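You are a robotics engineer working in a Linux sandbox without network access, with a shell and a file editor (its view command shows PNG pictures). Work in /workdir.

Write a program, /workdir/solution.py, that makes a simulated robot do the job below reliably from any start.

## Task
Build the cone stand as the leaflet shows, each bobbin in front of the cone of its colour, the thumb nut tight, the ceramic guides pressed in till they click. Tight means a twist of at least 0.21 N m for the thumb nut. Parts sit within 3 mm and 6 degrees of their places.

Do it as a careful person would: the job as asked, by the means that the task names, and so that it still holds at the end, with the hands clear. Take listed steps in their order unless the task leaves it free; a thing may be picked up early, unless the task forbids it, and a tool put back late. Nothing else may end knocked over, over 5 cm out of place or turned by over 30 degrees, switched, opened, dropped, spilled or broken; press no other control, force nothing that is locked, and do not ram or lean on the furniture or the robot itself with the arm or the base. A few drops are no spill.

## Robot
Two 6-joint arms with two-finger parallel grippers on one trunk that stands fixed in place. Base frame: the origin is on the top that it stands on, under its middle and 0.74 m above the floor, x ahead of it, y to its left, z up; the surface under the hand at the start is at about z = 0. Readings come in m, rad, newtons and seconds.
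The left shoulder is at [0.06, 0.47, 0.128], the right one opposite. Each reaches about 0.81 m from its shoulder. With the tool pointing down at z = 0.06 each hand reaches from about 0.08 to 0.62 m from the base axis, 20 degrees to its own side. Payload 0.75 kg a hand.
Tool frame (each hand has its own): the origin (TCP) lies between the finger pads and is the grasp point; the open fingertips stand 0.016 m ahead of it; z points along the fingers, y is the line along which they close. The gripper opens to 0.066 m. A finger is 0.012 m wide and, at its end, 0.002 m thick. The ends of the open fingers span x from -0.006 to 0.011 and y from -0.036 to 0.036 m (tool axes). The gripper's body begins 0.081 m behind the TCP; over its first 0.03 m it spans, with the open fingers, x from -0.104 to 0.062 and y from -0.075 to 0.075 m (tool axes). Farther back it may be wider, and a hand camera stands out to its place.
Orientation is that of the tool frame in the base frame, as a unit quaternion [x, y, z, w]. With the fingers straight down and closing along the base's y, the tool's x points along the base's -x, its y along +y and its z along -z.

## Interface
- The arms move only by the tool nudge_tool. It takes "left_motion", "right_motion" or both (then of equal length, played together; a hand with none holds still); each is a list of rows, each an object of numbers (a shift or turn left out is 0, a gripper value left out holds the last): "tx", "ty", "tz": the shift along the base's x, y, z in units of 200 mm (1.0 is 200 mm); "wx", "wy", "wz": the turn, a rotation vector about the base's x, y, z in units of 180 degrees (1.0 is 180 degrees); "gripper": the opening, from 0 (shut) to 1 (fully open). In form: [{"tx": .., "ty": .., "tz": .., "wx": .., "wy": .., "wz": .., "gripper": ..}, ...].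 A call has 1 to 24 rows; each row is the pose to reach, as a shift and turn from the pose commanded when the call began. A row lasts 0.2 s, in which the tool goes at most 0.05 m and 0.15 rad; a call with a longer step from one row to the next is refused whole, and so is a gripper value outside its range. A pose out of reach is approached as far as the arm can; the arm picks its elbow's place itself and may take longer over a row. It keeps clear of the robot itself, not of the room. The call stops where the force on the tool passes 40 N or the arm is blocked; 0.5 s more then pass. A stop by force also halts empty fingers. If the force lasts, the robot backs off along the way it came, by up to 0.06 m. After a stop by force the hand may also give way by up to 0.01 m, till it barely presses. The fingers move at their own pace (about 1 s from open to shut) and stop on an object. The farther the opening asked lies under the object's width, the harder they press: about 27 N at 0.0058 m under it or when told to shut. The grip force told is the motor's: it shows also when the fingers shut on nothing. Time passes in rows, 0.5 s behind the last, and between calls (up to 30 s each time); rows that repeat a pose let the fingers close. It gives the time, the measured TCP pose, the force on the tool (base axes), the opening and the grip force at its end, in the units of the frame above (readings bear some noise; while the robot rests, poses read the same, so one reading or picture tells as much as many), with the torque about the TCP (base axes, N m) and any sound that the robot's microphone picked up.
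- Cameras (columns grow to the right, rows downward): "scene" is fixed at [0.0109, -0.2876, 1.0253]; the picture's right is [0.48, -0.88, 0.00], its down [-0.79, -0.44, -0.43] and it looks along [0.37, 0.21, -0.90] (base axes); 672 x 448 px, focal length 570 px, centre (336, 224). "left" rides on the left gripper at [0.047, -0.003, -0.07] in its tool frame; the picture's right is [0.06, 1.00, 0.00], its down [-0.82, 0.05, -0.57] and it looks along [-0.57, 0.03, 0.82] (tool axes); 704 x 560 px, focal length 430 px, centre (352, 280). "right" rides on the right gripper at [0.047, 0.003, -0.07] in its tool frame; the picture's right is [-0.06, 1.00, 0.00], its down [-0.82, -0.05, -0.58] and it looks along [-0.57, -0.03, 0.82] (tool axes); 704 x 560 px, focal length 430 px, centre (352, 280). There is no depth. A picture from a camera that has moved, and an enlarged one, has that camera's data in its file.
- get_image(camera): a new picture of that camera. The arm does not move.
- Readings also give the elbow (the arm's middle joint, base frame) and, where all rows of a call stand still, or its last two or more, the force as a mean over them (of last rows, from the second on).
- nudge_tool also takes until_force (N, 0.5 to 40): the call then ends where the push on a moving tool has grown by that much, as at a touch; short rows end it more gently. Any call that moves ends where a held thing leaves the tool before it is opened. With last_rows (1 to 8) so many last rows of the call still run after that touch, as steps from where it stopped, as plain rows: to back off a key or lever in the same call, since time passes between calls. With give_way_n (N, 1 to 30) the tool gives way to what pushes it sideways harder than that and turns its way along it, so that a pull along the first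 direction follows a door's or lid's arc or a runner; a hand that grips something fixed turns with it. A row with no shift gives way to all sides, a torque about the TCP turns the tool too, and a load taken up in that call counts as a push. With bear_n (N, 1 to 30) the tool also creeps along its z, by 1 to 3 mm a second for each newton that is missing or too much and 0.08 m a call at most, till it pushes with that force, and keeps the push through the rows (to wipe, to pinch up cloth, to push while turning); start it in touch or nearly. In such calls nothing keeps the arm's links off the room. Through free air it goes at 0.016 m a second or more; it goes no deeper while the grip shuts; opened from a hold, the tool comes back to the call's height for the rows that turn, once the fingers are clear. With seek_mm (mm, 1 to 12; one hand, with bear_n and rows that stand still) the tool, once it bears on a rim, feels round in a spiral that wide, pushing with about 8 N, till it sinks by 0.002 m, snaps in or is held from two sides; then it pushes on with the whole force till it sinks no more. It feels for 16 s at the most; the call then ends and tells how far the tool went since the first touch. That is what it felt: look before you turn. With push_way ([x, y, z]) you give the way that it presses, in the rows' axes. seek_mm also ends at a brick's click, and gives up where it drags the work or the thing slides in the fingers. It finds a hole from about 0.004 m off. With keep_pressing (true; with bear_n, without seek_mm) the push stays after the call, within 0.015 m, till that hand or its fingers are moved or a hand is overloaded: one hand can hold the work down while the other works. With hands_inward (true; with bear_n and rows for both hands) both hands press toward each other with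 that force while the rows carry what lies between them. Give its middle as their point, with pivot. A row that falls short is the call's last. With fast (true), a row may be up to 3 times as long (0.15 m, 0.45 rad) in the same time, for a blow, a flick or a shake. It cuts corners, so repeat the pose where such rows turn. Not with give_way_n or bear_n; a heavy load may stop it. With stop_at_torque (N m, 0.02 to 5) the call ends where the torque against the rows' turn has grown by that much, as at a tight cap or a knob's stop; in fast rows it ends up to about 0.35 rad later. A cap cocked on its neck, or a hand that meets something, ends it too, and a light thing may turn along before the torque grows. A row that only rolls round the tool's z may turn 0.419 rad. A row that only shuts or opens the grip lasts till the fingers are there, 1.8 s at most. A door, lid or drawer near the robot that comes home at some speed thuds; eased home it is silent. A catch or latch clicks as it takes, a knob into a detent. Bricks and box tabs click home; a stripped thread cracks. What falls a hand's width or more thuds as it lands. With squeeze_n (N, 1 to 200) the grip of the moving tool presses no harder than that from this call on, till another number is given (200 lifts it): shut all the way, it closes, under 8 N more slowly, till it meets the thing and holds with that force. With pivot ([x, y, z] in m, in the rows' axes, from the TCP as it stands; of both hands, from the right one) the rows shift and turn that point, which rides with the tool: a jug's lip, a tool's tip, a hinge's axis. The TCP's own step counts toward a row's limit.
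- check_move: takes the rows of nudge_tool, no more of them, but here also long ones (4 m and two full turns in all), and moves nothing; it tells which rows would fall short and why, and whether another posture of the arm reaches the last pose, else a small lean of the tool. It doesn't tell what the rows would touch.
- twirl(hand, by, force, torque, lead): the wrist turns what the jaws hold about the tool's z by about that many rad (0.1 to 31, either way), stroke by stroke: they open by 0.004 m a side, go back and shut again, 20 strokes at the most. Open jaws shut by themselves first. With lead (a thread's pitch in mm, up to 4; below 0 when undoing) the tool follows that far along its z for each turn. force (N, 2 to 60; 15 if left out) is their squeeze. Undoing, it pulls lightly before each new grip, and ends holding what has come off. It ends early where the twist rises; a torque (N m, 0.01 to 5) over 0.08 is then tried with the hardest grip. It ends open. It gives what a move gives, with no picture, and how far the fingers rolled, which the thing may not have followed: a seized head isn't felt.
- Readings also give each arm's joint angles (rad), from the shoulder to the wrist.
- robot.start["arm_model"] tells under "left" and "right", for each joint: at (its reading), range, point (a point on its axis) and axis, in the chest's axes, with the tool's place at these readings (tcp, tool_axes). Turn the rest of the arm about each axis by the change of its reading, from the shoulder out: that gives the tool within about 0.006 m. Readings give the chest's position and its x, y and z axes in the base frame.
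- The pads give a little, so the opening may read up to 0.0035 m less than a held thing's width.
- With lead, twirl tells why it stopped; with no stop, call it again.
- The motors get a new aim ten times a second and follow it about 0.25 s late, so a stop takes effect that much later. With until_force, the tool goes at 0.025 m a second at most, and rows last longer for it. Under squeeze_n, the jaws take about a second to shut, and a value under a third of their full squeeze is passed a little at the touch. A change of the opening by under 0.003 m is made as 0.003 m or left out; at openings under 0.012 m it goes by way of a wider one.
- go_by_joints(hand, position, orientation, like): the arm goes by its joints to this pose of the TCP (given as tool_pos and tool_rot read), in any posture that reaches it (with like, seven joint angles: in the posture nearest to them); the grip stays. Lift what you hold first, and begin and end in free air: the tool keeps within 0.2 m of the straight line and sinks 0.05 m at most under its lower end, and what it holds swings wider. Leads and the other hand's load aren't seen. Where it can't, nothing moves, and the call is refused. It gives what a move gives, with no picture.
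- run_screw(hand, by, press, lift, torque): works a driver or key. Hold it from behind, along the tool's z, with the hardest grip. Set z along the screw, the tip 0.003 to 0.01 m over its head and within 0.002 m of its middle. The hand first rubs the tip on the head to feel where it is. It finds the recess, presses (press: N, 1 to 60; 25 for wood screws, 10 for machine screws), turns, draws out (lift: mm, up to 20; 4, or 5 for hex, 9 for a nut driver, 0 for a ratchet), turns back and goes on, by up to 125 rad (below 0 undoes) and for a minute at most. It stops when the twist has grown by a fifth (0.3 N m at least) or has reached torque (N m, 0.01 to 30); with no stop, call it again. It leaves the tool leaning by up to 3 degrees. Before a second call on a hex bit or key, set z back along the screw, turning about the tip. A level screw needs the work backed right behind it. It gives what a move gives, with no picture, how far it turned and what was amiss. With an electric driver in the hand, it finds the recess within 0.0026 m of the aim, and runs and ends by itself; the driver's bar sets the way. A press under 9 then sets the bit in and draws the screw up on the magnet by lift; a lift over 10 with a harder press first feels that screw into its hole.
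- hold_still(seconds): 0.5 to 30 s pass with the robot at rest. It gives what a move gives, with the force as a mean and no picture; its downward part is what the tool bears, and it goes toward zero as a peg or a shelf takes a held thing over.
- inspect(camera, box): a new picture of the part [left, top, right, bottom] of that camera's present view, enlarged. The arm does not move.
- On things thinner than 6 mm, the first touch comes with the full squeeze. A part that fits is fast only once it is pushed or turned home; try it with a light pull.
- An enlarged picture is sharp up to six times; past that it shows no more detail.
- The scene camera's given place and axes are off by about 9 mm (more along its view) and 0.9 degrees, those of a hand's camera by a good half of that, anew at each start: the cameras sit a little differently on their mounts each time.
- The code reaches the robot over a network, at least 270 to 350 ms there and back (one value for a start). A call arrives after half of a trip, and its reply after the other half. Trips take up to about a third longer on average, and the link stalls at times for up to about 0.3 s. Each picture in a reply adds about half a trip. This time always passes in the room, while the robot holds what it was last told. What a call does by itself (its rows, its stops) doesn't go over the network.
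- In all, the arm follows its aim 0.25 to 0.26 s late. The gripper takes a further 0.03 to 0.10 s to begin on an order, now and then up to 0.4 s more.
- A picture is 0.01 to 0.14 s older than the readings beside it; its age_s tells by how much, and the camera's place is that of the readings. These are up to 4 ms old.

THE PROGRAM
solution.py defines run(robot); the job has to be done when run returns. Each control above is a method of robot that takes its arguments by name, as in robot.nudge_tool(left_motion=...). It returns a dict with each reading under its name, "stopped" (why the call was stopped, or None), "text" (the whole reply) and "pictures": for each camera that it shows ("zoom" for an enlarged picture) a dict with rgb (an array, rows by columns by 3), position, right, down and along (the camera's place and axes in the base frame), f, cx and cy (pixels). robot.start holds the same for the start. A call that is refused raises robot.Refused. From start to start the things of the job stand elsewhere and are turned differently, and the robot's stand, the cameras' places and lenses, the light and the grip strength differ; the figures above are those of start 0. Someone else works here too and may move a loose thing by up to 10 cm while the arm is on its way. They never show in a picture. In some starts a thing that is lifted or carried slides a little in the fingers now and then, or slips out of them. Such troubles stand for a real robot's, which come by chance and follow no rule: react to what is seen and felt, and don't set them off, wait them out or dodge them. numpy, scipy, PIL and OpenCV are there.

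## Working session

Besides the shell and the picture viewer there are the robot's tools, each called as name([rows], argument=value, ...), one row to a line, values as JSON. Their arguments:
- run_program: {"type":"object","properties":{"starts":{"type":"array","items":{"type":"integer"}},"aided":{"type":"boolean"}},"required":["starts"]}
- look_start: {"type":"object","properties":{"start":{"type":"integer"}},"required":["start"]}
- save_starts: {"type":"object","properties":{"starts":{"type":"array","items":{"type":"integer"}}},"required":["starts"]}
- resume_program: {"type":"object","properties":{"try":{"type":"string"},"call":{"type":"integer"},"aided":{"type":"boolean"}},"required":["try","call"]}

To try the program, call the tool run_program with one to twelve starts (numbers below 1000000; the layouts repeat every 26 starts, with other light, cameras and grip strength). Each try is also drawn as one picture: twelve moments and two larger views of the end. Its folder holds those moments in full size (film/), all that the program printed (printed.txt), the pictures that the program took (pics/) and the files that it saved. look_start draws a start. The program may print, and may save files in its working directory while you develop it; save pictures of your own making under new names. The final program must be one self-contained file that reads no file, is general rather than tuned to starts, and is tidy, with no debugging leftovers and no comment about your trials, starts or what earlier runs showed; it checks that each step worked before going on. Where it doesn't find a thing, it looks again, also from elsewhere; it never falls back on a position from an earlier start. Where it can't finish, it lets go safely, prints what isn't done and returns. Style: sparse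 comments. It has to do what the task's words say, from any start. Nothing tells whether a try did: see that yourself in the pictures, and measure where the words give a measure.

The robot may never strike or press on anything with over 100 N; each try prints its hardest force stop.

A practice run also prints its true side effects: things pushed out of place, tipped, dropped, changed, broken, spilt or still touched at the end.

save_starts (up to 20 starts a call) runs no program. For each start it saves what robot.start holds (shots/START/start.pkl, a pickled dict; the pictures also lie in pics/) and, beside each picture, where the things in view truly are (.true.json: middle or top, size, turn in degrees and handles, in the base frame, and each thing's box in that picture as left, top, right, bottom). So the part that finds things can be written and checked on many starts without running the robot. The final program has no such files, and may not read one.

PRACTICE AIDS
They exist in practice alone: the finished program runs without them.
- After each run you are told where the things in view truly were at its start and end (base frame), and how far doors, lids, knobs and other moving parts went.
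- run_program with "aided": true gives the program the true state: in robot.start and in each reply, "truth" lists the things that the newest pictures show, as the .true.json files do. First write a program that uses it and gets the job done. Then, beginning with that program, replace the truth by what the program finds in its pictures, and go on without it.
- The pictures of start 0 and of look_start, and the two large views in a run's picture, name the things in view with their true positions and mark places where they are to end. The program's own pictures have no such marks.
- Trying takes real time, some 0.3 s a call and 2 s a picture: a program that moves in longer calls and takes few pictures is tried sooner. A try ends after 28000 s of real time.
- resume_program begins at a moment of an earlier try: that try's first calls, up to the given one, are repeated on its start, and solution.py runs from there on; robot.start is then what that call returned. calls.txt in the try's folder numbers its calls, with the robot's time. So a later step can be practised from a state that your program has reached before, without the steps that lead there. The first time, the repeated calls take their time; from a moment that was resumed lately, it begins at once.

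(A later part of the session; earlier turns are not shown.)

```bash
cd /workdir && cat src/h_find.py src/f_eyes.py
```

```text
# ---------------------------------------------------------------- finding things

class Hunter(Hands):
    """Finds a thing in a picture, whichever way it lies."""

    def painted(self, view, thing):
        """How well each pixel meets the thing's colour; less where a known part shows."""
        tones = tone(np.exp(view.smooth) - 40) - self.wood[view.camera]
        taken = np.zeros((view.h, view.w), np.uint8)
        for other in self.known():
            P = apply(other.T, other.shape.skin)
            if not (other.large or other.sought) and ((P - view.T[:3, 3]) @ view.T[:3, 2] > 0.02).all():
                cv2.fillConvexPoly(taken, cv2.convexHull(np.rint(view.project(P)).astype(np.int32)), 1)
        names = [name for name in COLOURS[thing.kind] if thing.colour in (None, name)]
        return np.max([likeness(tones, thing.kind, name) for name in names], 0) * (1 - 0.7 * taken)

    def strange_edges(self, view):
        """The edges in the picture that no known thing accounts for."""
        P, tangent, _, _ = trace(view, [Body(t.shape, t.T) for t in self.known() if not t.sought], 2)
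        uv = view.project(P + spaced(-3, 3, 1)[:, None, None] * MM * tangent).reshape(-1, 2)
        x, y = np.rint(uv[view.clear(uv)]).astype(int).T
        expected = np.zeros((view.h, view.w), np.uint8)
        expected[y, x] = 1
        return (view.distances().min(0) == 0) & (cv2.dilate(expected, np.ones((7, 7), np.uint8)) == 0)

    def blobs(self, view, thing, centre, radius):
        """Points round a centre at which strange edges enclose the thing's colour, the likeliest first."""
        sums = cv2.integral(self.strange_edges(view) * cv2.dilate(self.painted(view, thing), np.ones((7, 7), np.uint8)))
        line = spaced(-radius, radius, 0.002)
        P = np.stack(np.meshgrid(line, line, 0.02), -1).reshape(-1, 3) + np.r_[centre[:2], 0]
        depth = (P - view.T[:3, 3]) @ view.T[:3, 2]
        keep = (depth > 0.05) & view.clear(view.project(P)) & (self.fixed_room(P) > -0.03) & (self.leaflet_room(P) > -0.08)
        P, size = P[keep], thing.shape.radius * view.f / depth[keep]

        def within(share):
            (x0, y0), (x1, y1) = (np.clip(view.project(P) + side * share * size[:, None], 0, (view.w, view.h)).astype(int).T
                                  for side in (-1, 1))
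            return (sums[y1, x1] - sums[y0, x1] - sums[y1, x0] + sums[y0, x0]) / size

        score = within(0.6) / 3 + within(1.0) - within(1.6) / 3
        merit = np.minimum(score, 5 + 0.1 * score) / (1 + np.linalg.norm(P[:, :2] - centre[:2], axis=1) / 0.2)
        for _ in range(3):
            if len(P) and score[merit.argmax()] > 0.8:
                point = P[merit.argmax()]
                yield point
                score, merit = np.array([score, merit]) * (np.linalg.norm(P - point, axis=1) > 1.2 * thing.shape.radius)

    def perch(self, thing, R, eye, point):
        """The lowest pose with these axes that has its middle on a line of sight and does not cut into other things."""
        skin = (thing.shape.skin[::len(thing.shape.skin) // 80 + 1] - thing.shape.centre) @ R.T

        def middle(level):
            return eye + (point - eye) * (level - skin[:, 2].min() - eye[2]) / (point[2] - eye[2])

        level = 0.0
        for _ in range(8):
            room = self.room(middle(level) + skin, ignore=['leaflet'])
            if room > -0.5 * MM:
                return pose(middle(level) - R @ thing.shape.centre, R)
            level -= room
        return pose(middle(self.level_at(*point[:2])) - R @ thing.shape.centre, R)

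    def attitudes(self, thing, leaning):
        """The ways in which a part may rest on a level, or else lean on something."""
        tilts = TILTS.get(thing.kind, (0,))
        if leaning:
            tilts = [t for t in range(0, 181 if 180 in tilts else 130, 20) if min(abs(t - rest) for rest in tilts) > 12]
        for tilt in np.array(tilts) * DEG:
            if thing.kind == 'guide arm':
                yield from (rot(EZ * h) @ rot(EX * tilt) for h in np.arange(0, 360 if tilt else 180, 6) * DEG if tilt < 1.8)
            else:
                count = int(1 + np.sin(tilt) * (18 if leaning else 24 + thing.shape.radius / 0.003))
                yield from (rot(EZ * 2 * np.pi * k / count) @ rot(EY * tilt) for k in range(count))

    def guesses(self, view, thing, poses, tile, width):
        """The few poses near these that suit the picture best, with their scores."""
        found, shape = [], thing.shape
        for score, T in scan(view, shape, poses, tile, width, self.painted(view, thing)):
            if len(found) == (4 if thing.large else 6) or score < max([0.6] + [0.75 * s for s, _ in found]):
                break
            way = 0 if thing.large or thing.kind == 'guide arm' else 2
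            if not any(norm(apply(T, shape.centre) - apply(F, shape.centre)) < 0.3 * shape.radius
                       and angle_between(T[:3, way], F[:3, way]) < 0.55 for _, F in found):
                found.append((score, T))
        if thing is self.base:
            found += [(score, T @ flat_pose(0, 0, 0, np.pi)) for score, T in found]
        return found

    def suppose(self, view, thing, T, cov):
        """Puts a thing where a picture suggests it, so that it shares the camera's error in the plane."""
        thing.put(T, cov)
        thing.tie(view.camera.motion(T[:3, 3]) * np.array([1, 1, 0, 0, 0, 1])[:, None])

    def credible(self, fit, thing):
        """A part has to show for the most part, with edges all round, and in free room."""
        body = fit.bodies[0]
        whole = trace(fit.view, [Body(body.shape, body.T)], whole=True)[2].sum()
        core = apply(body.T, body.shape.centre + 0.8 * (body.shape.skin - body.shape.centre))
        return body.weakest > 0.25 and body.seen > 0.5 * whole and self.room(core, ignore=[thing, 'leaflet']) > -3 * MM

    def trials(self, view, thing, guesses, slacks):
        """Fits the thing at each guess within each slack: mm, degrees and a forfeit. Returns merit, start, doubt and fit."""
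        view.T = view.camera.T
        others = [t for t in self.known() if t.large and self.in_view(view, t) > 0.1]
        tried = []
        for (score, T), (shift, turn, forfeit) in product(guesses, slacks):
            prior = doubt(shift, turn, T[:3, :3] @ thing.shape.centre)
            self.suppose(view, thing, T, prior)
            fit = self.compare(view, [thing] + others).solve(2 if thing.large else 1, 0.7)
            self.convincing(fit, thing, fit.bodies[0], 1.0)
            colour, met = self.colour_of(fit, thing, fit.bodies[0])
            drawn = not thing.large and self.leaflet_room(apply(T, thing.shape.skin)).min() < -5 * MM
            merit = thing.support - forfeit - 0.05 * (T[2, 2] < -0.5) - 0.12 * drawn - 1.5 / (fit.bodies[0].seen + 1)
            if met is not None and thing.colour in (None, colour) and (thing.large or self.credible(fit, thing)):
                tried.append((merit + 0.1 * score, (merit, T, prior, fit)))
        thing.known = False
        view.T = view.camera.T
        return [trial for _, trial in sorted(tried, key=lambda t: -t[0])]

    def try_large(self, view, thing, centre, radius):
        borders, span = spaced(-radius, radius, 0.12), HEADINGS[thing.kind] * DEG
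        line, tile = (borders[1:] + borders[:-1]) / 2, borders[1] - borders[0]
        poses = [resting(thing.shape, heading, 0, centre[0] + a, centre[1] + b, 0) for a in line for b in line
                 if np.hypot(a, b) < radius + tile / 2 for heading in yaw_of(thing.T) + spaced(-span, span, 6 * DEG)]
        return self.trials(view, thing, self.guesses(view, thing, poses, tile, 8), [((15, 15, 0), (0, 0, 5), 0)])

    def try_part(self, view, thing, point):
        """Tries all attitudes in an enlarged picture of a point; leaning ones only where no resting one suits well."""
        size = thing.shape.radius
        close = self.zoom(view, point, 1.2 * size + 0.012)
        eye, tried = close.T[:3, 3], []
        for leaning, slacks in ((False, [((3, 3, 1.5), (0.5, 0.5, 8), 0), (4, 10, 0.1)]), (True, [(4, 12, 0.1)])):
            poses = [self.perch(thing, R, eye, point) for R in self.attitudes(thing, leaning)]
            width = 1.6 + (0.05 if leaning else 0.03) * size * close.f / norm(point - eye)
            tried += self.trials(close, thing, self.guesses(close, thing, poses, 0.012 + 0.6 * size, width), slacks)
            tried.sort(key=lambda trial: -trial[0])
            if tried and tried[0][0] > 0.7:
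                break
        return tried

    def hunt(self, view, thing, centre, radius):
        """Looks for a thing round a centre. Where it isn't found, the belief stays as it was."""
        before = thing.known, thing.parent, thing.local, self.belief.P.copy()
        thing.known, view.T, centre = False, view.camera.T, np.asarray(centre)
        if thing.large:
            attempts = [self.try_large(view, thing, centre, radius)]
        else:
            attempts = (self.try_part(view, thing, point) for point in self.blobs(view, thing, centre, radius))
        for tried in attempts:
            if tried and tried[0][0] > 0.55:
                _, T, prior, fit = tried[0]
                thing.colour, thing.sought = self.colour_of(fit, thing, fit.bodies[0])[0], False
                self.suppose(fit.view, thing, T, prior)
                self.accept(fit)
                self.back += max(0.005 - self.leaflet_room(apply(thing.T, thing.shape.skin)).min(), 0)
                return True
        thing.known, thing.parent, thing.local, self.belief.P = before
        return False


class Finder(Hunter):
    """Moves the cameras till things are found."""

    TABLE = [(x, y) for x in (0.16, 0.31, 0.46) for y in spaced(-0.56, 0.56, 0.16)]

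    def view_of(self, arm, target, distance, nth=0):
        """Takes the camera to the nth handiest place before a target and refreshes all that it shows."""
        self.use(arm)
        for n, T in enumerate(self.viewpoints(arm, np.asarray(target, float), distance)):
            if nth <= n < nth + 4:
                try:
                    self.travel(arm, T, arm.FULL)
                except NoWay:
                    continue
                return self.refresh(arm)
        return None

    def refresh(self, arm):
        """Looks, and follows up loose parts that have been moved."""
        view = self.look(arm)
        view.shown, missing = self.track(view)
        for thing in missing:
            loose = not (thing.large or thing.fitted or thing.sought or any(thing is arm.load for arm in self.arms))
            if loose and not self.strays() and norm(thing.middle - view.T[:3, 3]) < 0.4 and self.in_view(view, thing) > 0.6:
                self.look_round(view, thing)
        return view

    def strays(self):
        """The base and the trays, where a picture has missed them."""
        return [t for t in self.known() if t.large and t.sought]

    def find_strays(self):
        strays = self.strays()
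        for thing in strays:
            try:
                self.locate(thing)
            except Lost:
                if thing is self.base:
                    raise
        return strays

    def look_round(self, view, thing):
        """Hunts in this view round the place where the thing last was."""
        thing.sought = True
        if self.hunt(view, thing, thing.middle, 0.12 if thing.large else 0.16):
            view.shown.append(thing)
        return thing in view.shown

    def search(self, thing, centre):
        """Looks over the table, outwards from a centre, and then once more from other sides."""
        thing.known = False
        places = [centre[:2]] + sorted(self.TABLE, key=lambda p: norm(p - np.array(centre[:2])))
        for nth in (0, 3):
            for x, y in places:
                arm = self.left if y > 0.1 else self.right if y < -0.1 else thing.arm
                view = self.view_of(arm, (x, y, 0), 0.37 if thing.large else 0.28, nth)
                if view and self.hunt(view, thing, (x, y), 0.17):
                    view.shown.append(thing)
                    return view
        raise Lost(f'the {thing.kind} is nowhere to be seen')

    def locate(self, thing):
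        """Gets a fresh view of a thing, wherever it now is."""
        y = thing.middle[1]
        arm = self.left if y > 0.1 else self.right if y < -0.2 else thing.arm
        for distance, nth in product((0.33,) if thing.large else (0.22, 0.33), (0, 3)):
            view = self.view_of(arm, thing.middle, distance, nth)
            if not thing.large and self.find_strays():
                view = self.view_of(arm, thing.middle, distance, nth)
            if view and (thing in view.shown or self.look_round(view, thing)):
                thing.sought = False
                return view
        return self.search(thing, thing.middle)

    def calibrate(self):
        for arm in self.arms:
            arm.follow(self.lifted(arm, arm.q, self.REST_LEVEL) or [arm.q], arm.FULL)
        for arm in self.arms:
            if not self.find_fingers(arm, self.picture(arm)):
                self.park(arm)
                if not self.find_fingers(arm, self.picture(arm)):
                    raise Lost(f'the {arm.name} camera does not show its fingers')

    def survey(self):
        self.calibrate()
        self.base.arm = self.right
        self.search(self.base, (0.35, -0.1))
        for arm, centre in ((self.right, (0.37, -0.37)), (self.left, (0.35, 0.2))):
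            self.survey_tray(arm, centre)
            self.view_of(arm, (self.base.middle + 2 * self.trays[arm].middle) / 3 * (1, 1, 0), 0.3, 1)

    def survey_tray(self, arm, centre):
        tray = self.trays[arm]
        tray.arm = arm
        self.search(tray, centre)
        parts = []
        for kind, x, y, z, turn in TRAYS[tray.kind]:
            part = self.add(kind)
            part.arm, part.home = arm, (x, y, z)
            part.put(tray.T @ flat_pose(x * MM, y * MM, z * MM, turn * DEG),
                     doubt((1.5, 1.5, 0.5), (0.3, 0.3, 2 * (HOLDS[kind][2] > 0))), tray)
            parts.append(part)
        view = self.view_of(arm, tray.at(20), 0.35)
        shown = view.shown if view else []
        for part in parts:
            try:
                shown += [] if part in shown else self.locate(part).shown
            except Lost as lost:
                print(f'{lost} as yet')
# ---------------------------------------------------------------- looking

class Eyes:
    """Keeps the belief in step with what the hand cameras show."""

    def __init__(self, robot):
        self.robot, self.belief = robot, Belief()
        self.left, self.right = self.arms = [Arm(robot, self.belief, name) for name in ('left', 'right')]
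        self.things, self.back = [], 0.495
        self.wood = {arm.camera: WOOD for arm in self.arms}
        self.base = self.add('base')
        self.trays = {arm: self.add(arm.name + ' tray') for arm in self.arms}

    def add(self, kind):
        self.things.append(Thing(self.belief, kind))
        return self.things[-1]

    def known(self):
        return [t for t in self.things if t.known]

    def picture(self, arm, box=None):
        if box is None:
            return self.robot.get_image(camera=arm.name)['pictures'][arm.name]
        return self.robot.inspect(camera=arm.name, box=[int(v) for v in box])['pictures']['zoom']

    def look(self, arm, box=None):
        return arm.hide_fingers(arm.view(self.picture(arm, box)))

    def arm_of(self, view):
        return next(arm for arm in self.arms if arm.camera is view.camera)

    def zoom(self, view, point, size):
        """An enlarged picture of what lies round a point of this view."""
        view.T = view.camera.T
        half = np.clip(size * view.f / norm(point - view.T[:3, 3]) / view.h, 0.09, 0.5) * np.array([view.w, view.h])
        middle = np.clip(view.project(point), half, (view.w, view.h) - half)
        return self.look(self.arm_of(view), np.r_[middle - half, middle + half])

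    def compare(self, view, things, absent=()):
        """A fit of these things to the view; other known things only hide them."""
        L, G = self.belief.factor(np.vstack([f.motion(f.T[:3, 3]) for f in [view.camera, *things]]))
        bodies = [Body(t.shape, t.T, L[6 * i + 6:6 * i + 12]) for i, t in enumerate(things)]
        bodies += [Body(t.shape, t.T, traced=False) for t in self.known() if t not in things and t not in absent]
        view.T = view.camera.T
        fit = Fit(view, bodies, L[:6])
        fit.gain = G
        return fit

    def accept(self, fit):
        self.belief.update(fit.gain, fit.z, fit.cov)
        fit.view.T = fit.view.camera.T

    def find_fingers(self, arm, picture):
        fit = self.compare(arm.view(picture), [arm.fingers]).solve(14, 0.85)
        if fit.score > 0.75:
            self.accept(fit)
        return fit.score > 0.75

    def colour_of(self, fit, thing, body):
        """The likeliest of the thing's colours and how well it is met."""
        tones = surface_tones(fit.view, fit.bodies, body) - self.wood[fit.view.camera]
        if len(tones) < 5:
            return thing.colour, None
        colours = COLOURS[thing.kind]
        name = min(colours, key=lambda name: norm((tones.mean(0) - colours[name])[1:]))
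        return name, float(np.quantile(likeness(tones, thing.kind, name), 0.7))

    def in_view(self, view, thing):
        P = apply(thing.T, thing.shape.skin[::3])
        return (view.clear(view.project(P)) & ((P - view.T[:3, 3]) @ view.T[:3, 2] > 0.02)).mean()

    def vagueness(self, view, thing):
        """By how much the thing may stand elsewhere, as the camera sees it."""
        H = (thing.motion(thing.middle) - view.camera.motion(thing.middle))[:3]
        return float(np.sqrt(np.trace(H @ self.belief.P @ H.T)))

    def sift(self, view, things, tries):
        """Fits the things, leaving out those that don't show. Returns the fit, those in it and the rest."""
        least = {t: 0.55 if t.large and self.vagueness(view, t) > 4 * MM else 0.4 for t in things}
        missing = []
        while things:
            fit = self.compare(view, things, missing).solve(tries, 0.65)
            poor = [t for t, b in zip(things, fit.bodies) if not self.convincing(fit, t, b, least[t]) and b.seen > 8]
            if not poor:
                return fit, things, missing
            missing += poor
            things = [t for t in things if t not in poor]
        return None, [], missing

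    def track(self, view):
        """Fits known things to the view. Returns those that it shows and those that are not where they were."""
        view.T = view.camera.T
        shares = {t: self.in_view(view, t) for t in self.known()}
        vaguest = {t: 3 * MM if shares[t] < 0.15 else 0.02 if shares[t] < 0.6 else np.inf for t in shares if t.large}
        slivers = [t for t in vaguest if self.vagueness(view, t) > vaguest[t]]
        things = [t for t in shares if shares[t] > 0.02 and not any(t.rides_on(s) for s in slivers)]
        anchors = [t for t in things if t.large and shares[t] > 0.25]
        result = self.sift(view, things, 3)
        supports = np.array([t.support for t in anchors])
        for share in (0.05, 0.35):
            if (supports < 0.55).any():
                before = self.belief.P.copy()
                self.doubt_all(view, anchors, share)
                wide = self.sift(view, things, 5)
                gains = np.array([t.support for t in anchors]) - supports
                if gains.sum() > 0.15 and (supports + gains)[gains.argmax()] > 0.62:
                    result, supports = wide, supports + gains
                else:
                    self.belief.P = before
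        fit, things, missing = result
        if fit:
            self.accept(fit)
            self.note_wood(fit, things)
        view.T = view.camera.T
        shown = [t for i, t in enumerate(things) if fit.bodies[i].seen > 8]
        for thing in missing:
            thing.sought |= thing.large and thing.support < 0.3 and shares[thing] > 0.2
        return shown, missing

    def doubt_all(self, view, anchors, share):
        """Allows for an earlier misfit of the arm or of the large things."""
        arm = self.arm_of(view)
        arm.loosen(share * arm.prior)
        for thing in anchors:
            thing.loosen(doubt((13, 13, 0.5), (0.1, 0.1, 3.5)) * (1 if thing.support < 0.55 else 0.6 * share))

    def recheck(self, view, thing, slack):
        """Lets a thing move within the slack where it then fits the view clearly better. A long load may have slid far."""
        near = self.compare(view, [thing]).solve()
        before, fits = (self.belief.P.copy(), thing.local), []
        slides = spaced(0, thing.shape.high[2] - HOLDS[thing.kind][0] * MM, 0.008)[:-1] if thing is self.arm_of(view).load else [0]
        thing.loosen(slack)
        for slide in [0] if near.score > 0.75 else slides:
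            thing.local = before[1] @ pose(-EZ * slide)
            fits.append((self.compare(view, [thing]).solve(1 if slide or near.score > 0.75 else 5, 0.7), thing.local))
        far, thing.local = max(fits, key=lambda fit: fit[0].score)
        if far.score > max(near.score + 0.07, 0.5):
            self.accept(far)
        else:
            self.belief.P, thing.local = before

    def convincing(self, fit, thing, body, least):
        colour, met = self.colour_of(fit, thing, body)
        grain = 3 * max(fit.view.floor - 0.015, 0)
        thing.support = body.support + grain + (0 if met is None else 0.3 * min(met - 0.5, 0))
        if thing.support > least + 0.1 and thing.colour is None:
            thing.colour = colour
        return thing.support > least and (thing.colour in (None, colour) or thing.fitted or thing.parent is self.arm_of(fit.view).hand)

    def note_wood(self, fit, things):
        for thing, body in zip(things, fit.bodies):
            if thing in self.trays.values():
                tones = surface_tones(fit.view, fit.bodies, body, 14)
                if len(tones) > 30:
                    self.wood[fit.view.camera] = np.median(tones, 0)
```

```bash
cd /workdir && cat src/j_handle.py
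```

```text
# ---------------------------------------------------------------- handling things

SHOULDER = np.eye(6)[1]


class Handler(Planner):
    """Picks things up and sets them into their seats."""

    def __init__(self, robot):
        super().__init__(robot)
        self.worker, self.origin = self.right, None

    def glance(self, arm, thing, *slacks):
        """A close look, in which the thing has to show. It may have moved within the slacks, the least first."""
        view = self.look(arm)
        for slack in slacks or [None]:
            if slack is not None:
                self.recheck(view, thing, slack)
            shown, missing = self.track(view)
            if thing in shown:
                break
        else:
            raise Trouble(f'the {thing.kind} does not show where it should be')
        if self.base in missing and self.base.sought:
            raise Trouble('the base does not show where it should be')

    def see_load(self, arm):
        """The load may have slid or turned between the fingers."""
        part = arm.load
        pivot = TIP - part.local[:3, 3]
        part.loosen(doubt((0.3, 0.05, 0.3), (0.1, 0.5, 0.1), pivot))
        self.glance(arm, part, doubt((4, 0.3, 4), (3, 12, 3), pivot), doubt((8, 0.5, 12), (5, 25, 5), pivot))

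    def jostle(self, thing):
        """What has been touched may have shifted within its play."""
        if thing.large:
            thing.loosen(doubt((0.2, 0.2, 0) if thing is self.base else (1, 1, 0), (0, 0, 0.2)))
        else:
            for other in self.known():
                if other is thing or other.parent is thing:
                    other.loosen(doubt(0.2, (0.4, 0.4, 1.2)))
            if thing.parent is not None:
                self.jostle(thing.parent)

    def pick(self, arm, part, hold, spare):
        axes, rise = (part.T @ hold)[:3, :3], self.rise(part, part.T)
        slack = doubt((4, 4, 1), 3, part.T[:3, :3] @ part.shape.centre)

        def tool():
            return pose(apply(part.T, apply(hold, TIP)) - axes @ TIP, axes)

        above = max(apply(part.T, part.shape.skin)[:, 2].max() - apply(tool(), TIP)[2], 0) + 0.012
        self.use(arm)
        self.travel(arm, raised(tool(), above + 0.015), min(HOLDS[part.kind][1] * MM + spare + 2 * MM, arm.FULL))
        self.glance(arm, part, slack)
        arm.settle(raised(tool(), above), 1.5 * MM)
        self.glance(arm, part, slack)
        arm.go(tool(), 0.012)
        arm.settle(tool(), 4 * MM, 1)
        if norm(gap(tool(), arm.tool)[:3]) > 5 * MM:
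            raise Trouble(f'the fingers do not get round the {part.kind}')
        arm.settle(tool())
        self.origin = part.T, part.parent
        self.take_up(arm, part)
        self.jostle(self.origin[1] or self.trays[arm])
        self.lift(arm, rise)
        if part.kind in SLENDER:
            self.see_load(arm)
            if self.way_room(arm, arm.q, arm.opening) < 5 * MM:
                self.lift(arm, self.rise(part, part.T))

    def take_up(self, arm, part):
        arm.grip(0, squeeze_n=SQUEEZE.get(part.kind, 200))
        if not arm.holds(part):
            raise Trouble(f'the fingers closed to {arm.opening / MM:.0f} mm on the {part.kind}')
        local = inv(arm.tool) @ part.T
        grip = apply(local, EZ * HOLDS[part.kind][0] * MM)
        local[1, 3] -= grip[1]
        part.reset(arm.hand, local, doubt((1, 0.3, 1), (1.5, 2, 1.5), grip * (1, 0, 1) - local[:3, 3]))
        if part.kind in SQUEEZE:
            part.shape = Squashed(part.shape, local[1, :3], arm.opening / HOLDS[part.kind][1] / MM)
        arm.load = part

    def aim(self, arm, seat, height, axes):
        """The tool pose, near these axes, that has the load in line with its seat and so far above it."""
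        part, target = arm.load, seat.at(height)
        R = axes @ part.local[:3, :3]
        R = turn_onto(R[:, 2], target[:3, 2]) @ R
        period = HOLDS[part.kind][2]
        if period:
            R = rot(target[:3, 2] * wrap(rotvec(target[:3, :3] @ R.T) @ target[:3, 2], period * DEG)) @ R
        return pose(target[:3, 3], R) @ inv(part.local)

    def bring(self, arm, seat):
        """Carries the load to just above a seat. Returns the hand's axes there."""
        part, axes = arm.load, None
        for _ in range(3):
            hold = inv(part.local)
            end = self.way_in(arm, part, hold, seat)[1]
            if end is None:
                raise NoWay(f'the {part.kind} cannot be set down as it is held')
            axes = (seat.at() @ end)[:3, :3]
            self.travel(arm, self.aim(arm, seat, seat.entry + 0.02, axes))
            self.see_load(arm)
            change = gap(inv(part.local), hold)
            if norm(change[:3]) < 4 * MM and norm(change[3:]) < 6 * DEG:
                break
        return axes

    def line_up(self, arm, seat, axes):
        """Joints that move together lag unevenly, so a dip is made by the shoulder alone. This puts the load on that arc."""
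        for height in (6, 4, 6, 4):
            path, mouth = arm.line(self.aim(arm, seat, seat.entry, axes)), seat.at(seat.entry)[:3, 3]
            if path is None:
                raise NoWay(f'the {arm.name} arm cannot reach the seat of the {arm.load.kind}')
            arc = arm.jacobian(path[-1] + arm.offset, mouth)[:3, 1]
            arm.follow([path[-1] + SHOULDER * height * MM / arc[2]])
            miss = arm.load.T[:3, 3] - mouth
            if norm(miss - arc * miss[2] / arc[2]) < 0.7 * MM:
                break

    def dip(self, arm, seat, height, swirl=0.0):
        """Down to a height over the seat; a swirl first rubs the load lightly round on the rim."""
        J, start = arm.jacobian(arm.q + arm.offset, arm.load.T[:3, 3])[:3, :3], seat.offset(arm.load)[2]
        turns = np.linspace(0, 1, 17 if swirl else 0)
        steps = [(seat.entry - 4 * MM * t, swirl * min(3 * t, 1) * rot(EZ * 4 * np.pi * t)[0]) for t in turns]
        steps += [(z, np.zeros(3)) for z in spaced(steps[-1][0] if steps else start, height, 0.004)]
        arm.follow([arm.q + SHOULDER * (z - start) / J[2, 1] + np.pad(np.linalg.solve(J, aside), (0, 3))
                    for z, aside in steps], learn=False)

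    def try_mouth(self, arm, seat, swirl):
        """Dips the load in; deeper where it falls short of the rim or sits in the chamfer."""
        part, height = arm.load, max(seat.entry - 0.007, min(seat.drop, seat.entry - 0.006))
        self.dip(arm, seat, height, swirl)
        short = seat.offset(part)[2] - seat.entry
        if short > 1.2 * MM:
            self.dip(arm, seat, height - short - 4 * MM)
        offset = seat.offset(part)
        if norm(offset[:2]) < 1.8 * MM and 0.5 * MM < seat.entry - offset[2] < 3 * MM:
            self.dip(arm, seat, max(offset[2] - (0.015 if part.kind in SLENDER else 0.008), seat.drop - 3 * MM))
        return seat.offset(part)[2] < seat.entry - 3 * MM

    def mate(self, arm, seat):
        """Feels the load into its seat, with a fresh look at both after each miss."""
        part, axes = arm.load, self.bring(arm, seat)
        arm.go(self.aim(arm, seat, seat.entry + 0.01, axes), 0.008)
        for swirl in (0, 0, 1.2, 0, 2, 1.2, 2.8, 2):
            self.see_load(arm)
            self.line_up(arm, seat, axes)
            if self.try_mouth(arm, seat, swirl * MM):
                self.see_load(arm)
                if seat.offset(part)[2] < seat.entry - 2.5 * MM and self.slide_home(arm, seat, axes):
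                    return
            self.jostle(seat.parent)
            arm.hand.loosen(2 * arm.SLACK)
            arm.go(self.aim(arm, seat, seat.entry + 0.008, axes), 0.008, learn=False)
            if not seat.parent.large:
                self.recheck(self.look(arm), seat.parent, doubt(2, 2))
        raise Trouble(f'the {part.kind} does not go in')

    def open_width(self, arm, part):
        return min((HOLDS[part.kind][1] + 6) * MM, arm.FULL)

    def lowest(self, arm, seat, axes):
        """The least height over its seat at which the load can be let go with room for the fingers."""
        opening = self.open_width(arm, arm.load)
        return next((height for height in spaced(seat.drop, seat.drop + 0.012, MM)
                     if self.hand_room(arm, self.aim(arm, seat, height, axes), opening) > 0.3 * seat.drop), seat.drop)

    def slide_home(self, arm, seat, axes):
        for extra in (0, 2, 5):
            low = self.lowest(arm, seat, axes)
            if seat.offset(arm.load)[2] < low + 1.5 * MM + 0.2 * seat.drop:
                return True
            arm.go(self.aim(arm, seat, low - extra * MM, axes), 0.01, learn=False)
            self.see_load(arm)
        return seat.offset(arm.load)[2] < self.lowest(arm, seat, axes) + 2.5 * MM

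    def let_go(self, arm, T, cov, parent=None):
        part, arm.load = arm.load, None
        for _ in range(3):
            arm.grip(self.open_width(arm, part))
            if arm.opening > self.open_width(arm, part) - 3 * MM:
                break
            arm.grip(0)
            self.lift(arm, 0.006)
        part.put(T, cov, parent)
        part.shape = SHAPES[part.kind]
        self.lift(arm, max(apply(T, part.shape.skin)[:, 2].max() - apply(arm.tool, TIP)[2], 0) + 0.02)

    def lay_down(self, arm, spot):
        part, axes = arm.load, self.bring(arm, spot)
        arm.go(self.aim(arm, spot, spot.drop + 6 * MM, axes), 0.01)
        arm.go(self.aim(arm, spot, spot.drop, axes), 0.004, learn=False)
        self.let_go(arm, raised(part.T, spot.T[2, 3] - part.T[2, 3]), doubt((2, 2, 1), 3))

    def put_aside(self, arm):
        """Puts the load back into its block, or down on any free place."""
        part = arm.load
        if part.kind in SLENDER:
            home = Seat(self.trays[part.arm], *part.home, SLENDER[part.kind])
            if self.way_in(arm, part, inv(part.local), home)[1] is not None:
                self.mate(arm, home)
                return self.release(arm, part, home)
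        for drop in (0, 4 * MM, 10 * MM):
            for place in islice(self.places(arm, part), 8):
                for spot in self.standing(arm, part, place, drop) + self.lying(arm, part, place, drop):
                    if self.way_in(arm, part, inv(part.local), spot)[1] is not None:
                        return self.lay_down(arm, spot)
        raise NoWay(f'there is no place to lay the {part.kind} down')

    def release(self, arm, part, seat):
        self.let_go(arm, seat.at() @ flat_pose(0, 0, 0, seat.turn(part)), doubt((0.3, 0.3, 1.5), 1.0), seat.parent)
        self.check_seated(arm, part, seat)

    def release_centred(self, arm, part, seat):
        """For a part with much play in its seat."""
        for near in spaced(0.8, 1.5, 0.1) * MM:
            offset = seat.offset(part)
            if norm(offset[:2]) < near:
                break
            arm.go(self.aim(arm, seat, np.clip(offset[2] + MM / 2, seat.drop, 0.006), arm.tool[:3, :3]), 0.004, learn=False)
            self.see_load(arm)
        self.let_go(arm, seat.at() @ pose(seat.offset(part) * (1, 1, 0)), doubt(1.5, 1.0), seat.parent)
        self.check_seated(arm, part, seat)

    def release_turned(self, arm, part, seat):
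        """Tightening the nut will drag the guide arm round, so it is first turned the other way within its play."""
        for _ in range(3):
            short = 3.2 * DEG - seat.turn(part)
            if short < 0.7 * DEG:
                break
            arm.go(part.T @ flat_pose(0, 0, 0, short) @ inv(part.local), 0.004, learn=False)
            self.see_load(arm)
        self.release(arm, part, seat)

    def check_seated(self, arm, part, seat):
        self.jostle(seat.parent)
        self.glance(arm, part, doubt((1, 1, 8), 4))
        if not seat.has(part):
            raise Trouble(f'the {part.kind} sits {norm(seat.offset(part)) / MM:.0f} mm off its place')

    def note_loss(self, arm, seat):
        """A thing that has slipped out is first sought where it would fall to."""
        part, arm.load = arm.load, None
        part.shape = SHAPES[part.kind]
        x, y, _ = part.middle
        for T, parent in (self.origin, (seat.at(), seat.parent)):
            if norm(apply(T, part.shape.centre)[:2] - (x, y)) < 0.015:
                return part.put(T, doubt((2, 2, 3), 2), parent)
        part.put(resting(part.shape, 0, 0, x, y, self.level_at(x, y)), doubt(5, 5))
        part.known = False

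    def clicked(self, part):
        """A guide that has clicked home is fast, and must not be pulled at."""
        return part.kind == 'guide' and any(arm.clicked for arm in self.arms)

    def recover(self, arm, part, seat):
        """Brings the hand back to free air, holding the part only if it truly is in the fingers."""
        if arm.load and self.clicked(part):
            self.let_go(arm, seat.at(), doubt(0.5, 1), seat.parent)
        if arm.load:
            arm.grip(0)
            if not arm.holds(part):
                self.note_loss(arm, seat)
        if arm.load:
            self.lift(arm, self.rise(part, part.T))
        else:
            arm.grip(min(max(arm.opening + 6 * MM, (HOLDS[part.kind][1] + 8) * MM), arm.FULL))
            self.lift(arm, 0.05)

    def fetch(self, part, seat):
        """Gets the part into a hand that can seat it. Returns that arm, or None where the part is in its seat."""
        for trip in range(5):
            if not self.clicked(part):
                self.locate(part)
            if self.clicked(part) or seat.has(part):
                return part.put(seat.at() @ flat_pose(0, 0, 0, seat.turn(part)), doubt(0.7, 1.0), seat.parent)
            arm, (hold, spare), goal = self.choose(part, seat, trip < 3)
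            self.worker = arm
            self.pick(arm, part, hold, spare)
            if goal is seat:
                return arm
            self.lay_down(arm, goal)
        raise Trouble(f'the {part.kind} cannot be brought into reach')

    def fit_part(self, part, seat, finish):
        """Seats a part, taking it up again after any mishap."""
        failures, self.worker = 0, part.arm
        for _ in range(10):
            try:
                self.find_strays()
                if self.worker.load and failures % 2 == 0:
                    self.put_aside(self.worker)
                arm = self.worker if self.worker.load else self.fetch(part, seat)
                if arm:
                    self.mate(arm, seat)
                    finish(arm, part, seat)
                part.fitted = True
                return
            except Trouble as trouble:
                print(f'{trouble}; trying again')
                self.barred.append(self.aimed)
                failures = failures + 1 if self.worker.load else 0
                try:
                    self.recover(self.worker, part, seat)
                except Trouble:
                    self.recover(self.worker, part, seat)
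        raise Lost(f'the {part.kind} could not be fitted')
```

```bash
cd /workdir && cat src/k_job.py
```

```text
# ---------------------------------------------------------------- the job

# Per kind, in the leaflet's order: parent, places on it, height of the foot, entry and drop.
SEATS = {
    'bobbin': ('base', PINS, PLATE_TOP, 15.9, 0), 'spindle': ('base', BOSSES, PLATE_TOP, 17.9, 0),
    'dish': ('spindle', [(0, 0)] * 2, 17.9, 87.1, 0), 'felt': ('spindle', [(0, 0)] * 2, 21.9, 83.1, 11),
    'holder': ('spindle', [(0, 0)] * 2, 27.9, 77.1, 0), 'cone': ('spindle', [(0, 0)] * 2, 27.9, 77.1, 2),
    'mast': ('base', [SOCKET], PLATE_TOP, 27.9, 0), 'guide arm': ('mast', [(0, 0)], 200, 24.2, 0),
    'washer': ('mast', [(0, 0)], 209, 15.2, 0.5), 'nut': ('mast', [(0, 0)], 213, 12, 8),
    'guide': ('guide arm', ((-68, 0), (68, 0)), 2, 7, 1.5),
}
SIDES = ('brown', 'blue')
COVERED = ('spindle', 'dish', 'felt', 'holder', 'washer')


class Job(Handler):
    WOUND, UNWOUND = -2.7, 2.4

    def __init__(self, robot):
        super().__init__(robot)
        self.todo = [(kind, side) for kind, seat in SEATS.items() for side in range(len(seat[1]))]
        self.placed = {('base', 0): self.base}
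        self.faults = []

    # -- the base

    def base_cost(self, T):
        """How hard it is for the left hand to reach both spindles and for the right to work on top, beside the camera's pole."""
        bosses, socket = apply(T, np.c_[BOSSES, (0, 0)] * MM), apply(T, np.r_[SOCKET, 0] * MM)
        left = np.linalg.norm((bosses - self.left.shoulder)[:, :2], axis=1).max()
        return left + 4 * max(norm((socket - self.right.shoulder)[:2]) - 0.435, 0) + max(0.2 - socket[0], 2 * (0.152 - bosses[:, 0].min()), 0)

    def slide_route(self):
        """Poses along which the base can slide to its handiest free place. It follows a turn only while it slides."""
        start, cell = self.base.T, 0.006
        rim = Box((-120, -65, 0), (120, 65, 0)).skin(0.015)
        rim = rim[(np.abs(rim[:, :2]) > (0.119, 0.064)).any(1)]
        grid = np.mgrid[0:0.58:cell, -0.42:0.2:cell]
        P = np.c_[grid.reshape(2, -1).T, np.full(grid[0].size, 0.007)]
        free = [t.shape.distance(apply(inv(t.T), P)) for t in self.known() if t is not self.base]
        free = np.min(free + [self.fixed_room(P), self.leaflet_room(P)], 0).reshape(grid[0].shape)

        def room(T):
            return map_coordinates(free, (apply(T, rim)[:, :2] + (0, 0.42)).T / cell, order=1).min()

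        least = min(0.012, room(start) - MM)
        ends = [flat_pose(x, y, start[2, 3], yaw_of(start) + turn * DEG) for x in spaced(0.16, 0.3, 0.01)
                for y in spaced(-0.17, 0.0, 0.01) for turn in range(-50, 51, 10)]
        vias = [np.array([x, start[1, 3] + y]) for x in np.r_[start[0, 3], 0.17:0.39:0.03] for y in (0, -0.02, 0.02)]
        for end in sorted(ends, key=lambda T: self.base_cost(T) + 0.025 * norm(gap(T, start)[3:])):
            if room(end) < 0.015:
                continue
            turn, (a, b) = gap(end, start)[5], (start[:2, 3], end[:2, 3])
            for via in sorted(vias, key=lambda p: norm(p - a) + norm(b - p)):
                marks = np.cumsum([0, norm(via - a) + 1e-6, norm(b - via) + 1e-6])
                if marks[2] > 0.3 * abs(turn):
                    way = [flat_pose(*[np.interp(s, marks, c) for c in zip(a, via, b)], start[2, 3], yaw_of(start) + turn * s / marks[2])
                           for s in spaced(0, marks[2], 0.008)[1:]]
                    if all(room(T) > least for T in way):
                        return way
        return [start]

    def slide_base(self, way):
        """The base is too heavy to lift, so it is slid by its socket."""
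        arm, base = self.right, self.base
        holds = [pose(np.r_[SOCKET, 24] * MM - R @ TIP, R) for tilt in (0, 10, 20, 30) for heading in (0, 90, 180, 270)
                 for R in [hand_axes(heading * DEG, tilt * DEG)]]
        costs = [self.cheapest(arm, None, base.T, [h], 0.05, 0.044)[0]
                 + max(self.cheapest(arm, base, T, [h], 0.05, 0.044)[0] for T in way[::-4]) for h in holds]
        if np.isinf(min(costs)):
            raise NoWay('the hand cannot get at the base')
        hold = holds[np.argmin(costs)]
        self.use(arm)
        self.travel(arm, raised(base.T @ hold, 0.04), 0.044)
        self.glance(arm, base)
        arm.go(base.T @ hold, 0.012)
        arm.settle(base.T @ hold)
        arm.grip(0, squeeze_n=200)
        if abs(arm.opening - 0.028) > 4 * MM:
            raise Trouble('the fingers missed the socket')
        hold, lead = inv(base.T) @ arm.tool, np.zeros(6)
        try:
            for T in way[3::4] + way[-1:]:
                goal = shifted(raised(T @ hold, 0.007), lead)
                if arm.go(goal, 0.008, learn=False) or not 0.024 < arm.opening < 0.034:
                    break
                lead = np.clip(gap(goal, arm.tool), -0.014, 0.014) * (1, 1, 0, 0, 0, 1)
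        finally:
            arm.follow([arm.q], learn=False)
            T = arm.tool @ inv(hold)
            base.put(flat_pose(T[0, 3], T[1, 3], base.T[2, 3], yaw_of(T)), doubt((4, 4, 0.5), (0.1, 0.1, 4)))
        self.open_and_rise(arm, 0.046)

    def open_and_rise(self, arm, opening):
        arm.grip(opening)
        self.lift(arm, 0.06)

    def place_base(self):
        self.locate(self.base)
        for slides in range(6):
            self.find_strays()
            way = self.slide_route()
            if self.base_cost(self.base.T) < self.base_cost(way[-1]) + 0.025 + 0.02 * slides:
                return
            try:
                self.slide_base(way)
            except Trouble as trouble:
                print(f'{trouble}; trying again')
                self.open_and_rise(self.right, 0.05)
            self.locate(self.base)

    # -- the thumb nut

    def nut_path(self, arm, angle, step, push=0.0):
        """Joint readings that screw the held nut on by an angle, as far as the wrist allows."""
        stud, start = pose(arm.load.T[:3, 3], self.placed['mast', 0].T[:3, :3]), raised(arm.tool, -push)
        path = [arm.q]
        for a in spaced(0, angle, step)[1:]:
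            q = arm.joints_for(stud @ flat_pose(0, 0, -a * PITCH / (2 * np.pi), -a) @ inv(stud) @ start, path[-1])
            if q is None:
                break
            path.append(q)
        return path[1:] or path

    def turn_nut(self, arm, angle, torque, push=0.0):
        return arm.follow(self.nut_path(arm, angle, 0.14, push), learn=False, idle=0.02, stop_at_torque=torque)

    def leave_nut(self, arm, nut, seat):
        height, arm.load = seat.offset(nut)[2], None
        arm.grip(0.043)
        nut.put(seat.at(height), doubt((0.3, 0.3, 1.5), 1), seat.parent)
        self.jostle(seat.parent)

    def start_nut(self, arm, nut, seat):
        """Bears down and turns, so that the thread catches before the nut is let go."""
        def bear_down():
            arm.go(self.aim(arm, seat, 3.5 * MM, arm.tool[:3, :3]), 0.004, learn=False)

        try:
            bear_down()
            self.turn_nut(arm, min(self.UNWOUND - arm.q[5], np.pi), 0.15, 3 * MM)
            if seat.offset(nut)[2] > seat.drop:
                bear_down()
        except Trouble as trouble:
            print(trouble)
        self.leave_nut(arm, nut, seat)

    def nut_hold(self, arm, nut):
        axes = turn_onto(arm.tool[:3, 2], -nut.parent.axis) @ arm.tool[:3, :3]
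        return pose(nut.at(z=HOLDS['nut'][0]) - axes[:, 2] * TIP[2], axes)

    def regrip_nut(self, arm, nut):
        arm.follow([np.r_[arm.q[:5], a] for a in spaced(arm.q[5], self.WOUND, 0.14)])
        self.glance(arm, nut, doubt((2, 2, 3), 2), doubt((4, 4, 8), 3))
        arm.settle(self.nut_hold(arm, nut), 0.7 * MM)
        self.take_up(arm, nut)

    def return_to_nut(self, arm, nut, seat):
        """Finds the top of the mast afresh. Where the nut is still on it, the open hand goes back over it."""
        seat.parent.loosen(doubt(0.5, (1.5, 1.5, 2)))
        nut.put(seat.at(0.005), doubt((0.5, 0.5, 4), 1), seat.parent)
        for nth in (0, 3, 6):
            view = self.view_of(arm, nut.middle, 0.2, nth)
            if view and nut in view.shown:
                self.travel(arm, raised(self.nut_hold(arm, nut), 0.035), 0.043)
                arm.go(self.nut_hold(arm, nut), 0.012)
                return True
        nut.known = nut.fitted = False
        return False

    def tighten(self, arm):
        """Turns on in small steps till the twist is ample. Returns the twist read."""
        twists = [0.0] * 3
        for q in self.nut_path(arm, 0.8, 0.04):
            arm.follow([q], learn=False, idle=0.02)
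            twists.append(-arm.twist)
            if np.mean(twists[-3:]) > 0.37:
                break
        return float(np.convolve(twists, np.ones(3) / 3).max())

    def screw_down(self, arm, nut, seat):
        """Returns the twist that the seated nut was given, less the wrist's own friction."""
        drags, twists = [0.05], []
        for _ in range(24):
            self.regrip_nut(arm, nut)
            if not self.turn_nut(arm, self.UNWOUND - arm.q[5], 0.13):
                drags.append(-arm.twist)
            elif seat.offset(nut)[2] < 2.5 * MM:
                twists.append(self.tighten(arm) - np.median(drags))
            self.leave_nut(arm, nut, seat)
            if max(twists, default=0) > 0.28 or sum(t > 0.15 for t in twists) == 3:
                break
        self.open_and_rise(arm, 0.043)
        self.check_seated(arm, nut, seat)
        return max(twists, default=0)

    def fit_nut(self, nut, seat):
        arm = self.right
        for attempt in range(5):
            try:
                if not (attempt and self.return_to_nut(arm, nut, seat)):
                    self.fit_part(nut, seat, self.start_nut)
                twist = self.screw_down(arm, nut, seat)
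                if twist < 0.21:
                    self.faults.append(f'the thumb nut is not tight ({twist:.2f} N m)')
                return
            except Trouble as trouble:
                print(f'{trouble}; trying again')
                arm.load = None
                self.open_and_rise(arm, 0.05)
        raise Lost('the thumb nut could not be screwed down')

    # -- the guides

    def press(self, arm, guide, seat):
        """Presses on the guide with shut fingertips till it clicks. It jams unless the push is central, so a
        tilted tip has its low corner set into the funnel. The mast leans that way under the push."""
        outwards = unit(seat.at()[:3, 3] - seat.parent.at(z=2))
        crown = seat.at(guide.shape.high[2])
        for step in (180, 15):
            holds = [pose(-R @ (nail, 0, 16.7) * MM, R) for tilt, nail in ((0, 4), (8, 7.5), (15, 7.8))
                     for heading in range(0, 360, step) for R in [hand_axes(heading * DEG, tilt * DEG)]]
            hold = self.cheapest(arm, guide, crown, holds, 0.025, 0.02)[1]
            if hold is not None:
                break
        else:
            raise NoWay('the fingers cannot get at the guide')

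        def tool(height):
            return seat.at(guide.shape.high[2] + height) @ hold

        self.travel(arm, tool(0.018), 0.025)
        self.glance(arm, guide, doubt((1, 1, 3), 2))
        arm.grip(0, squeeze_n=200)
        arm.settle(tool(0.005))
        rest = arm.force[2]
        for depth in spaced(0.004, 0.032, 0.004):
            stopped = arm.go(pose(outwards * min(0.3 * depth, 0.005)) @ tool(-depth), 0.003, learn=False)
            if stopped or arm.clicked or arm.force[2] - rest > 25:
                break
        arm.go(tool(0.015), 0.008, learn=False)
        self.jostle(seat.parent)
        self.lift(arm, 0.01, 0.025)

    def fit_guide(self, guide, seat):
        self.left.clicked = self.right.clicked = False
        for _ in range(6):
            if guide.parent is not seat.parent or not guide.known:
                self.fit_part(guide, seat, self.release)
            try:
                if not self.clicked(guide):
                    self.press(self.worker, guide, seat)
            except Trouble as trouble:
                print(f'{trouble}; trying again')
                self.lift(self.worker, 0.04)
                if not self.clicked(guide):
                    guide.fitted = False
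                    self.locate(guide)
                    guide.fitted = guide.parent is seat.parent
            if self.clicked(guide):
                return guide.put(seat.at(), doubt(0.3, 0.5), seat.parent)
        self.faults.append('a ceramic guide has not clicked home')

    def pinch_bar(self, arm, bar, turn):
        """Turns the guide arm with a pinch of the flat fingertips."""
        holds = [pose(EX * x * MM) @ hold_on(bar, hand_axes(heading * DEG, tilt * DEG), False)
                 for x in (-39, 39) for heading in (0, 180) for tilt in (0, 10)]
        beyond = flat_pose(0, 0, 0, turn)
        hold = self.cheapest(arm, bar, bar.T @ beyond, holds, 0.035, 0.04)[1]
        if hold is None:
            raise NoWay('the fingers cannot get at the guide arm')
        self.travel(arm, raised(bar.T @ beyond @ hold, 0.035), 0.04)
        self.glance(arm, bar)
        arm.go(bar.T @ beyond @ hold, 0.012)
        arm.settle(bar.T @ beyond @ hold)
        arm.grip(0, squeeze_n=15)
        self.open_and_rise(arm, 0.04)

    def square_up(self):
        """The mast has play in its socket, within which the guide arm is set square with the base."""
        arm, bar = self.right, self.placed['guide arm', 0]
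        for nth in range(4):
            self.jostle(bar)
            try:
                view = self.view_of(arm, bar.middle, 0.2, nth)
                skew = self.skew()
                if view and bar in view.shown:
                    if abs(skew) < 1.3 * DEG:
                        return
                    self.pinch_bar(arm, bar, -(1.5 + 0.4 * nth) * skew)
                    bar.parent.correct(np.r_[np.zeros(5), -skew / 2])
                    bar.parent.loosen(doubt(0, (0, 0, 2)))
            except Trouble as trouble:
                print(f'{trouble}; trying again')
                self.open_and_rise(arm, 0.04)

    def skew(self):
        return wrap(yaw_of(inv(self.base.T) @ self.placed['guide arm', 0].T), np.pi)

    # -- step by step

    def part_for(self, kind, side):
        loose = sorted((t for t in self.things if t.kind == kind and not t.fitted), key=lambda t: not t.known)
        if len(COLOURS[kind]) == 1:
            return loose[0]
        for _ in range(3):
            match = [t for t in loose if t.colour == SIDES[side]]
            if len(match) == 1:
                return match[0]
            for thing in loose:
                thing.colour = None
                self.locate(thing)
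        raise Lost(f'no {SIDES[side]} {kind} can be told')

    def step(self, kind, side):
        parent, places, z, entry, drop = SEATS[kind]
        seat = Seat(self.placed[parent, side if parent == 'spindle' else 0], *places[side], z, entry, drop)
        part = self.part_for(kind, side)
        if kind == 'nut':
            self.fit_nut(part, seat)
        elif kind == 'guide':
            self.fit_guide(part, seat)
        else:
            self.fit_part(part, seat, {'cone': self.release_centred, 'guide arm': self.release_turned}.get(kind, self.release))
        self.placed[kind, side] = part

    def build(self):
        while self.todo:
            self.step(*self.todo[0])
            self.todo.pop(0)
        self.square_up()
        self.audit()

    def audit(self):
        """Looks once more at all that shows on the finished stand."""
        unseen = {part: f'{kind} {side + 1}' for (kind, side), part in self.placed.items() if kind not in COVERED}
        for nth, arm, distance in product((0, 4), (self.right, self.left), (0.22, 0.33)):
            for part in reversed(list(unseen)):
                view = part in unseen and self.view_of(arm, part.middle, distance, nth)
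                for thing in view.shown if view else []:
                    unseen.pop(thing, None)
        self.faults += [f'{name} does not show in its place' for name in unseen.values()]
        if abs(self.skew()) > 5 * DEG:
            self.faults.append(f'the guide arm stands {abs(self.skew()) / DEG:.0f} degrees askew')

    def withdraw(self):
        """Lays down what is still held and takes both hands clear."""
        for arm in sorted(self.arms, key=lambda arm: arm.parked):
            for action in (self.put_aside, self.park) if arm.load else (self.park,):
                try:
                    action(arm)
                except Trouble as trouble:
                    print(trouble)


def run(robot):
    job = Job(robot)
    try:
        job.survey()
        job.place_base()
        job.build()
    except (Trouble, Lost) as trouble:
        print(f'Stopped: {trouble}')
    job.withdraw()
    undone = job.faults + [f'{kind} {side + 1} is not fitted' for kind, side in job.todo]
    print('Not done: ' + '; '.join(undone) if undone else 'The cone stand is built.')
```

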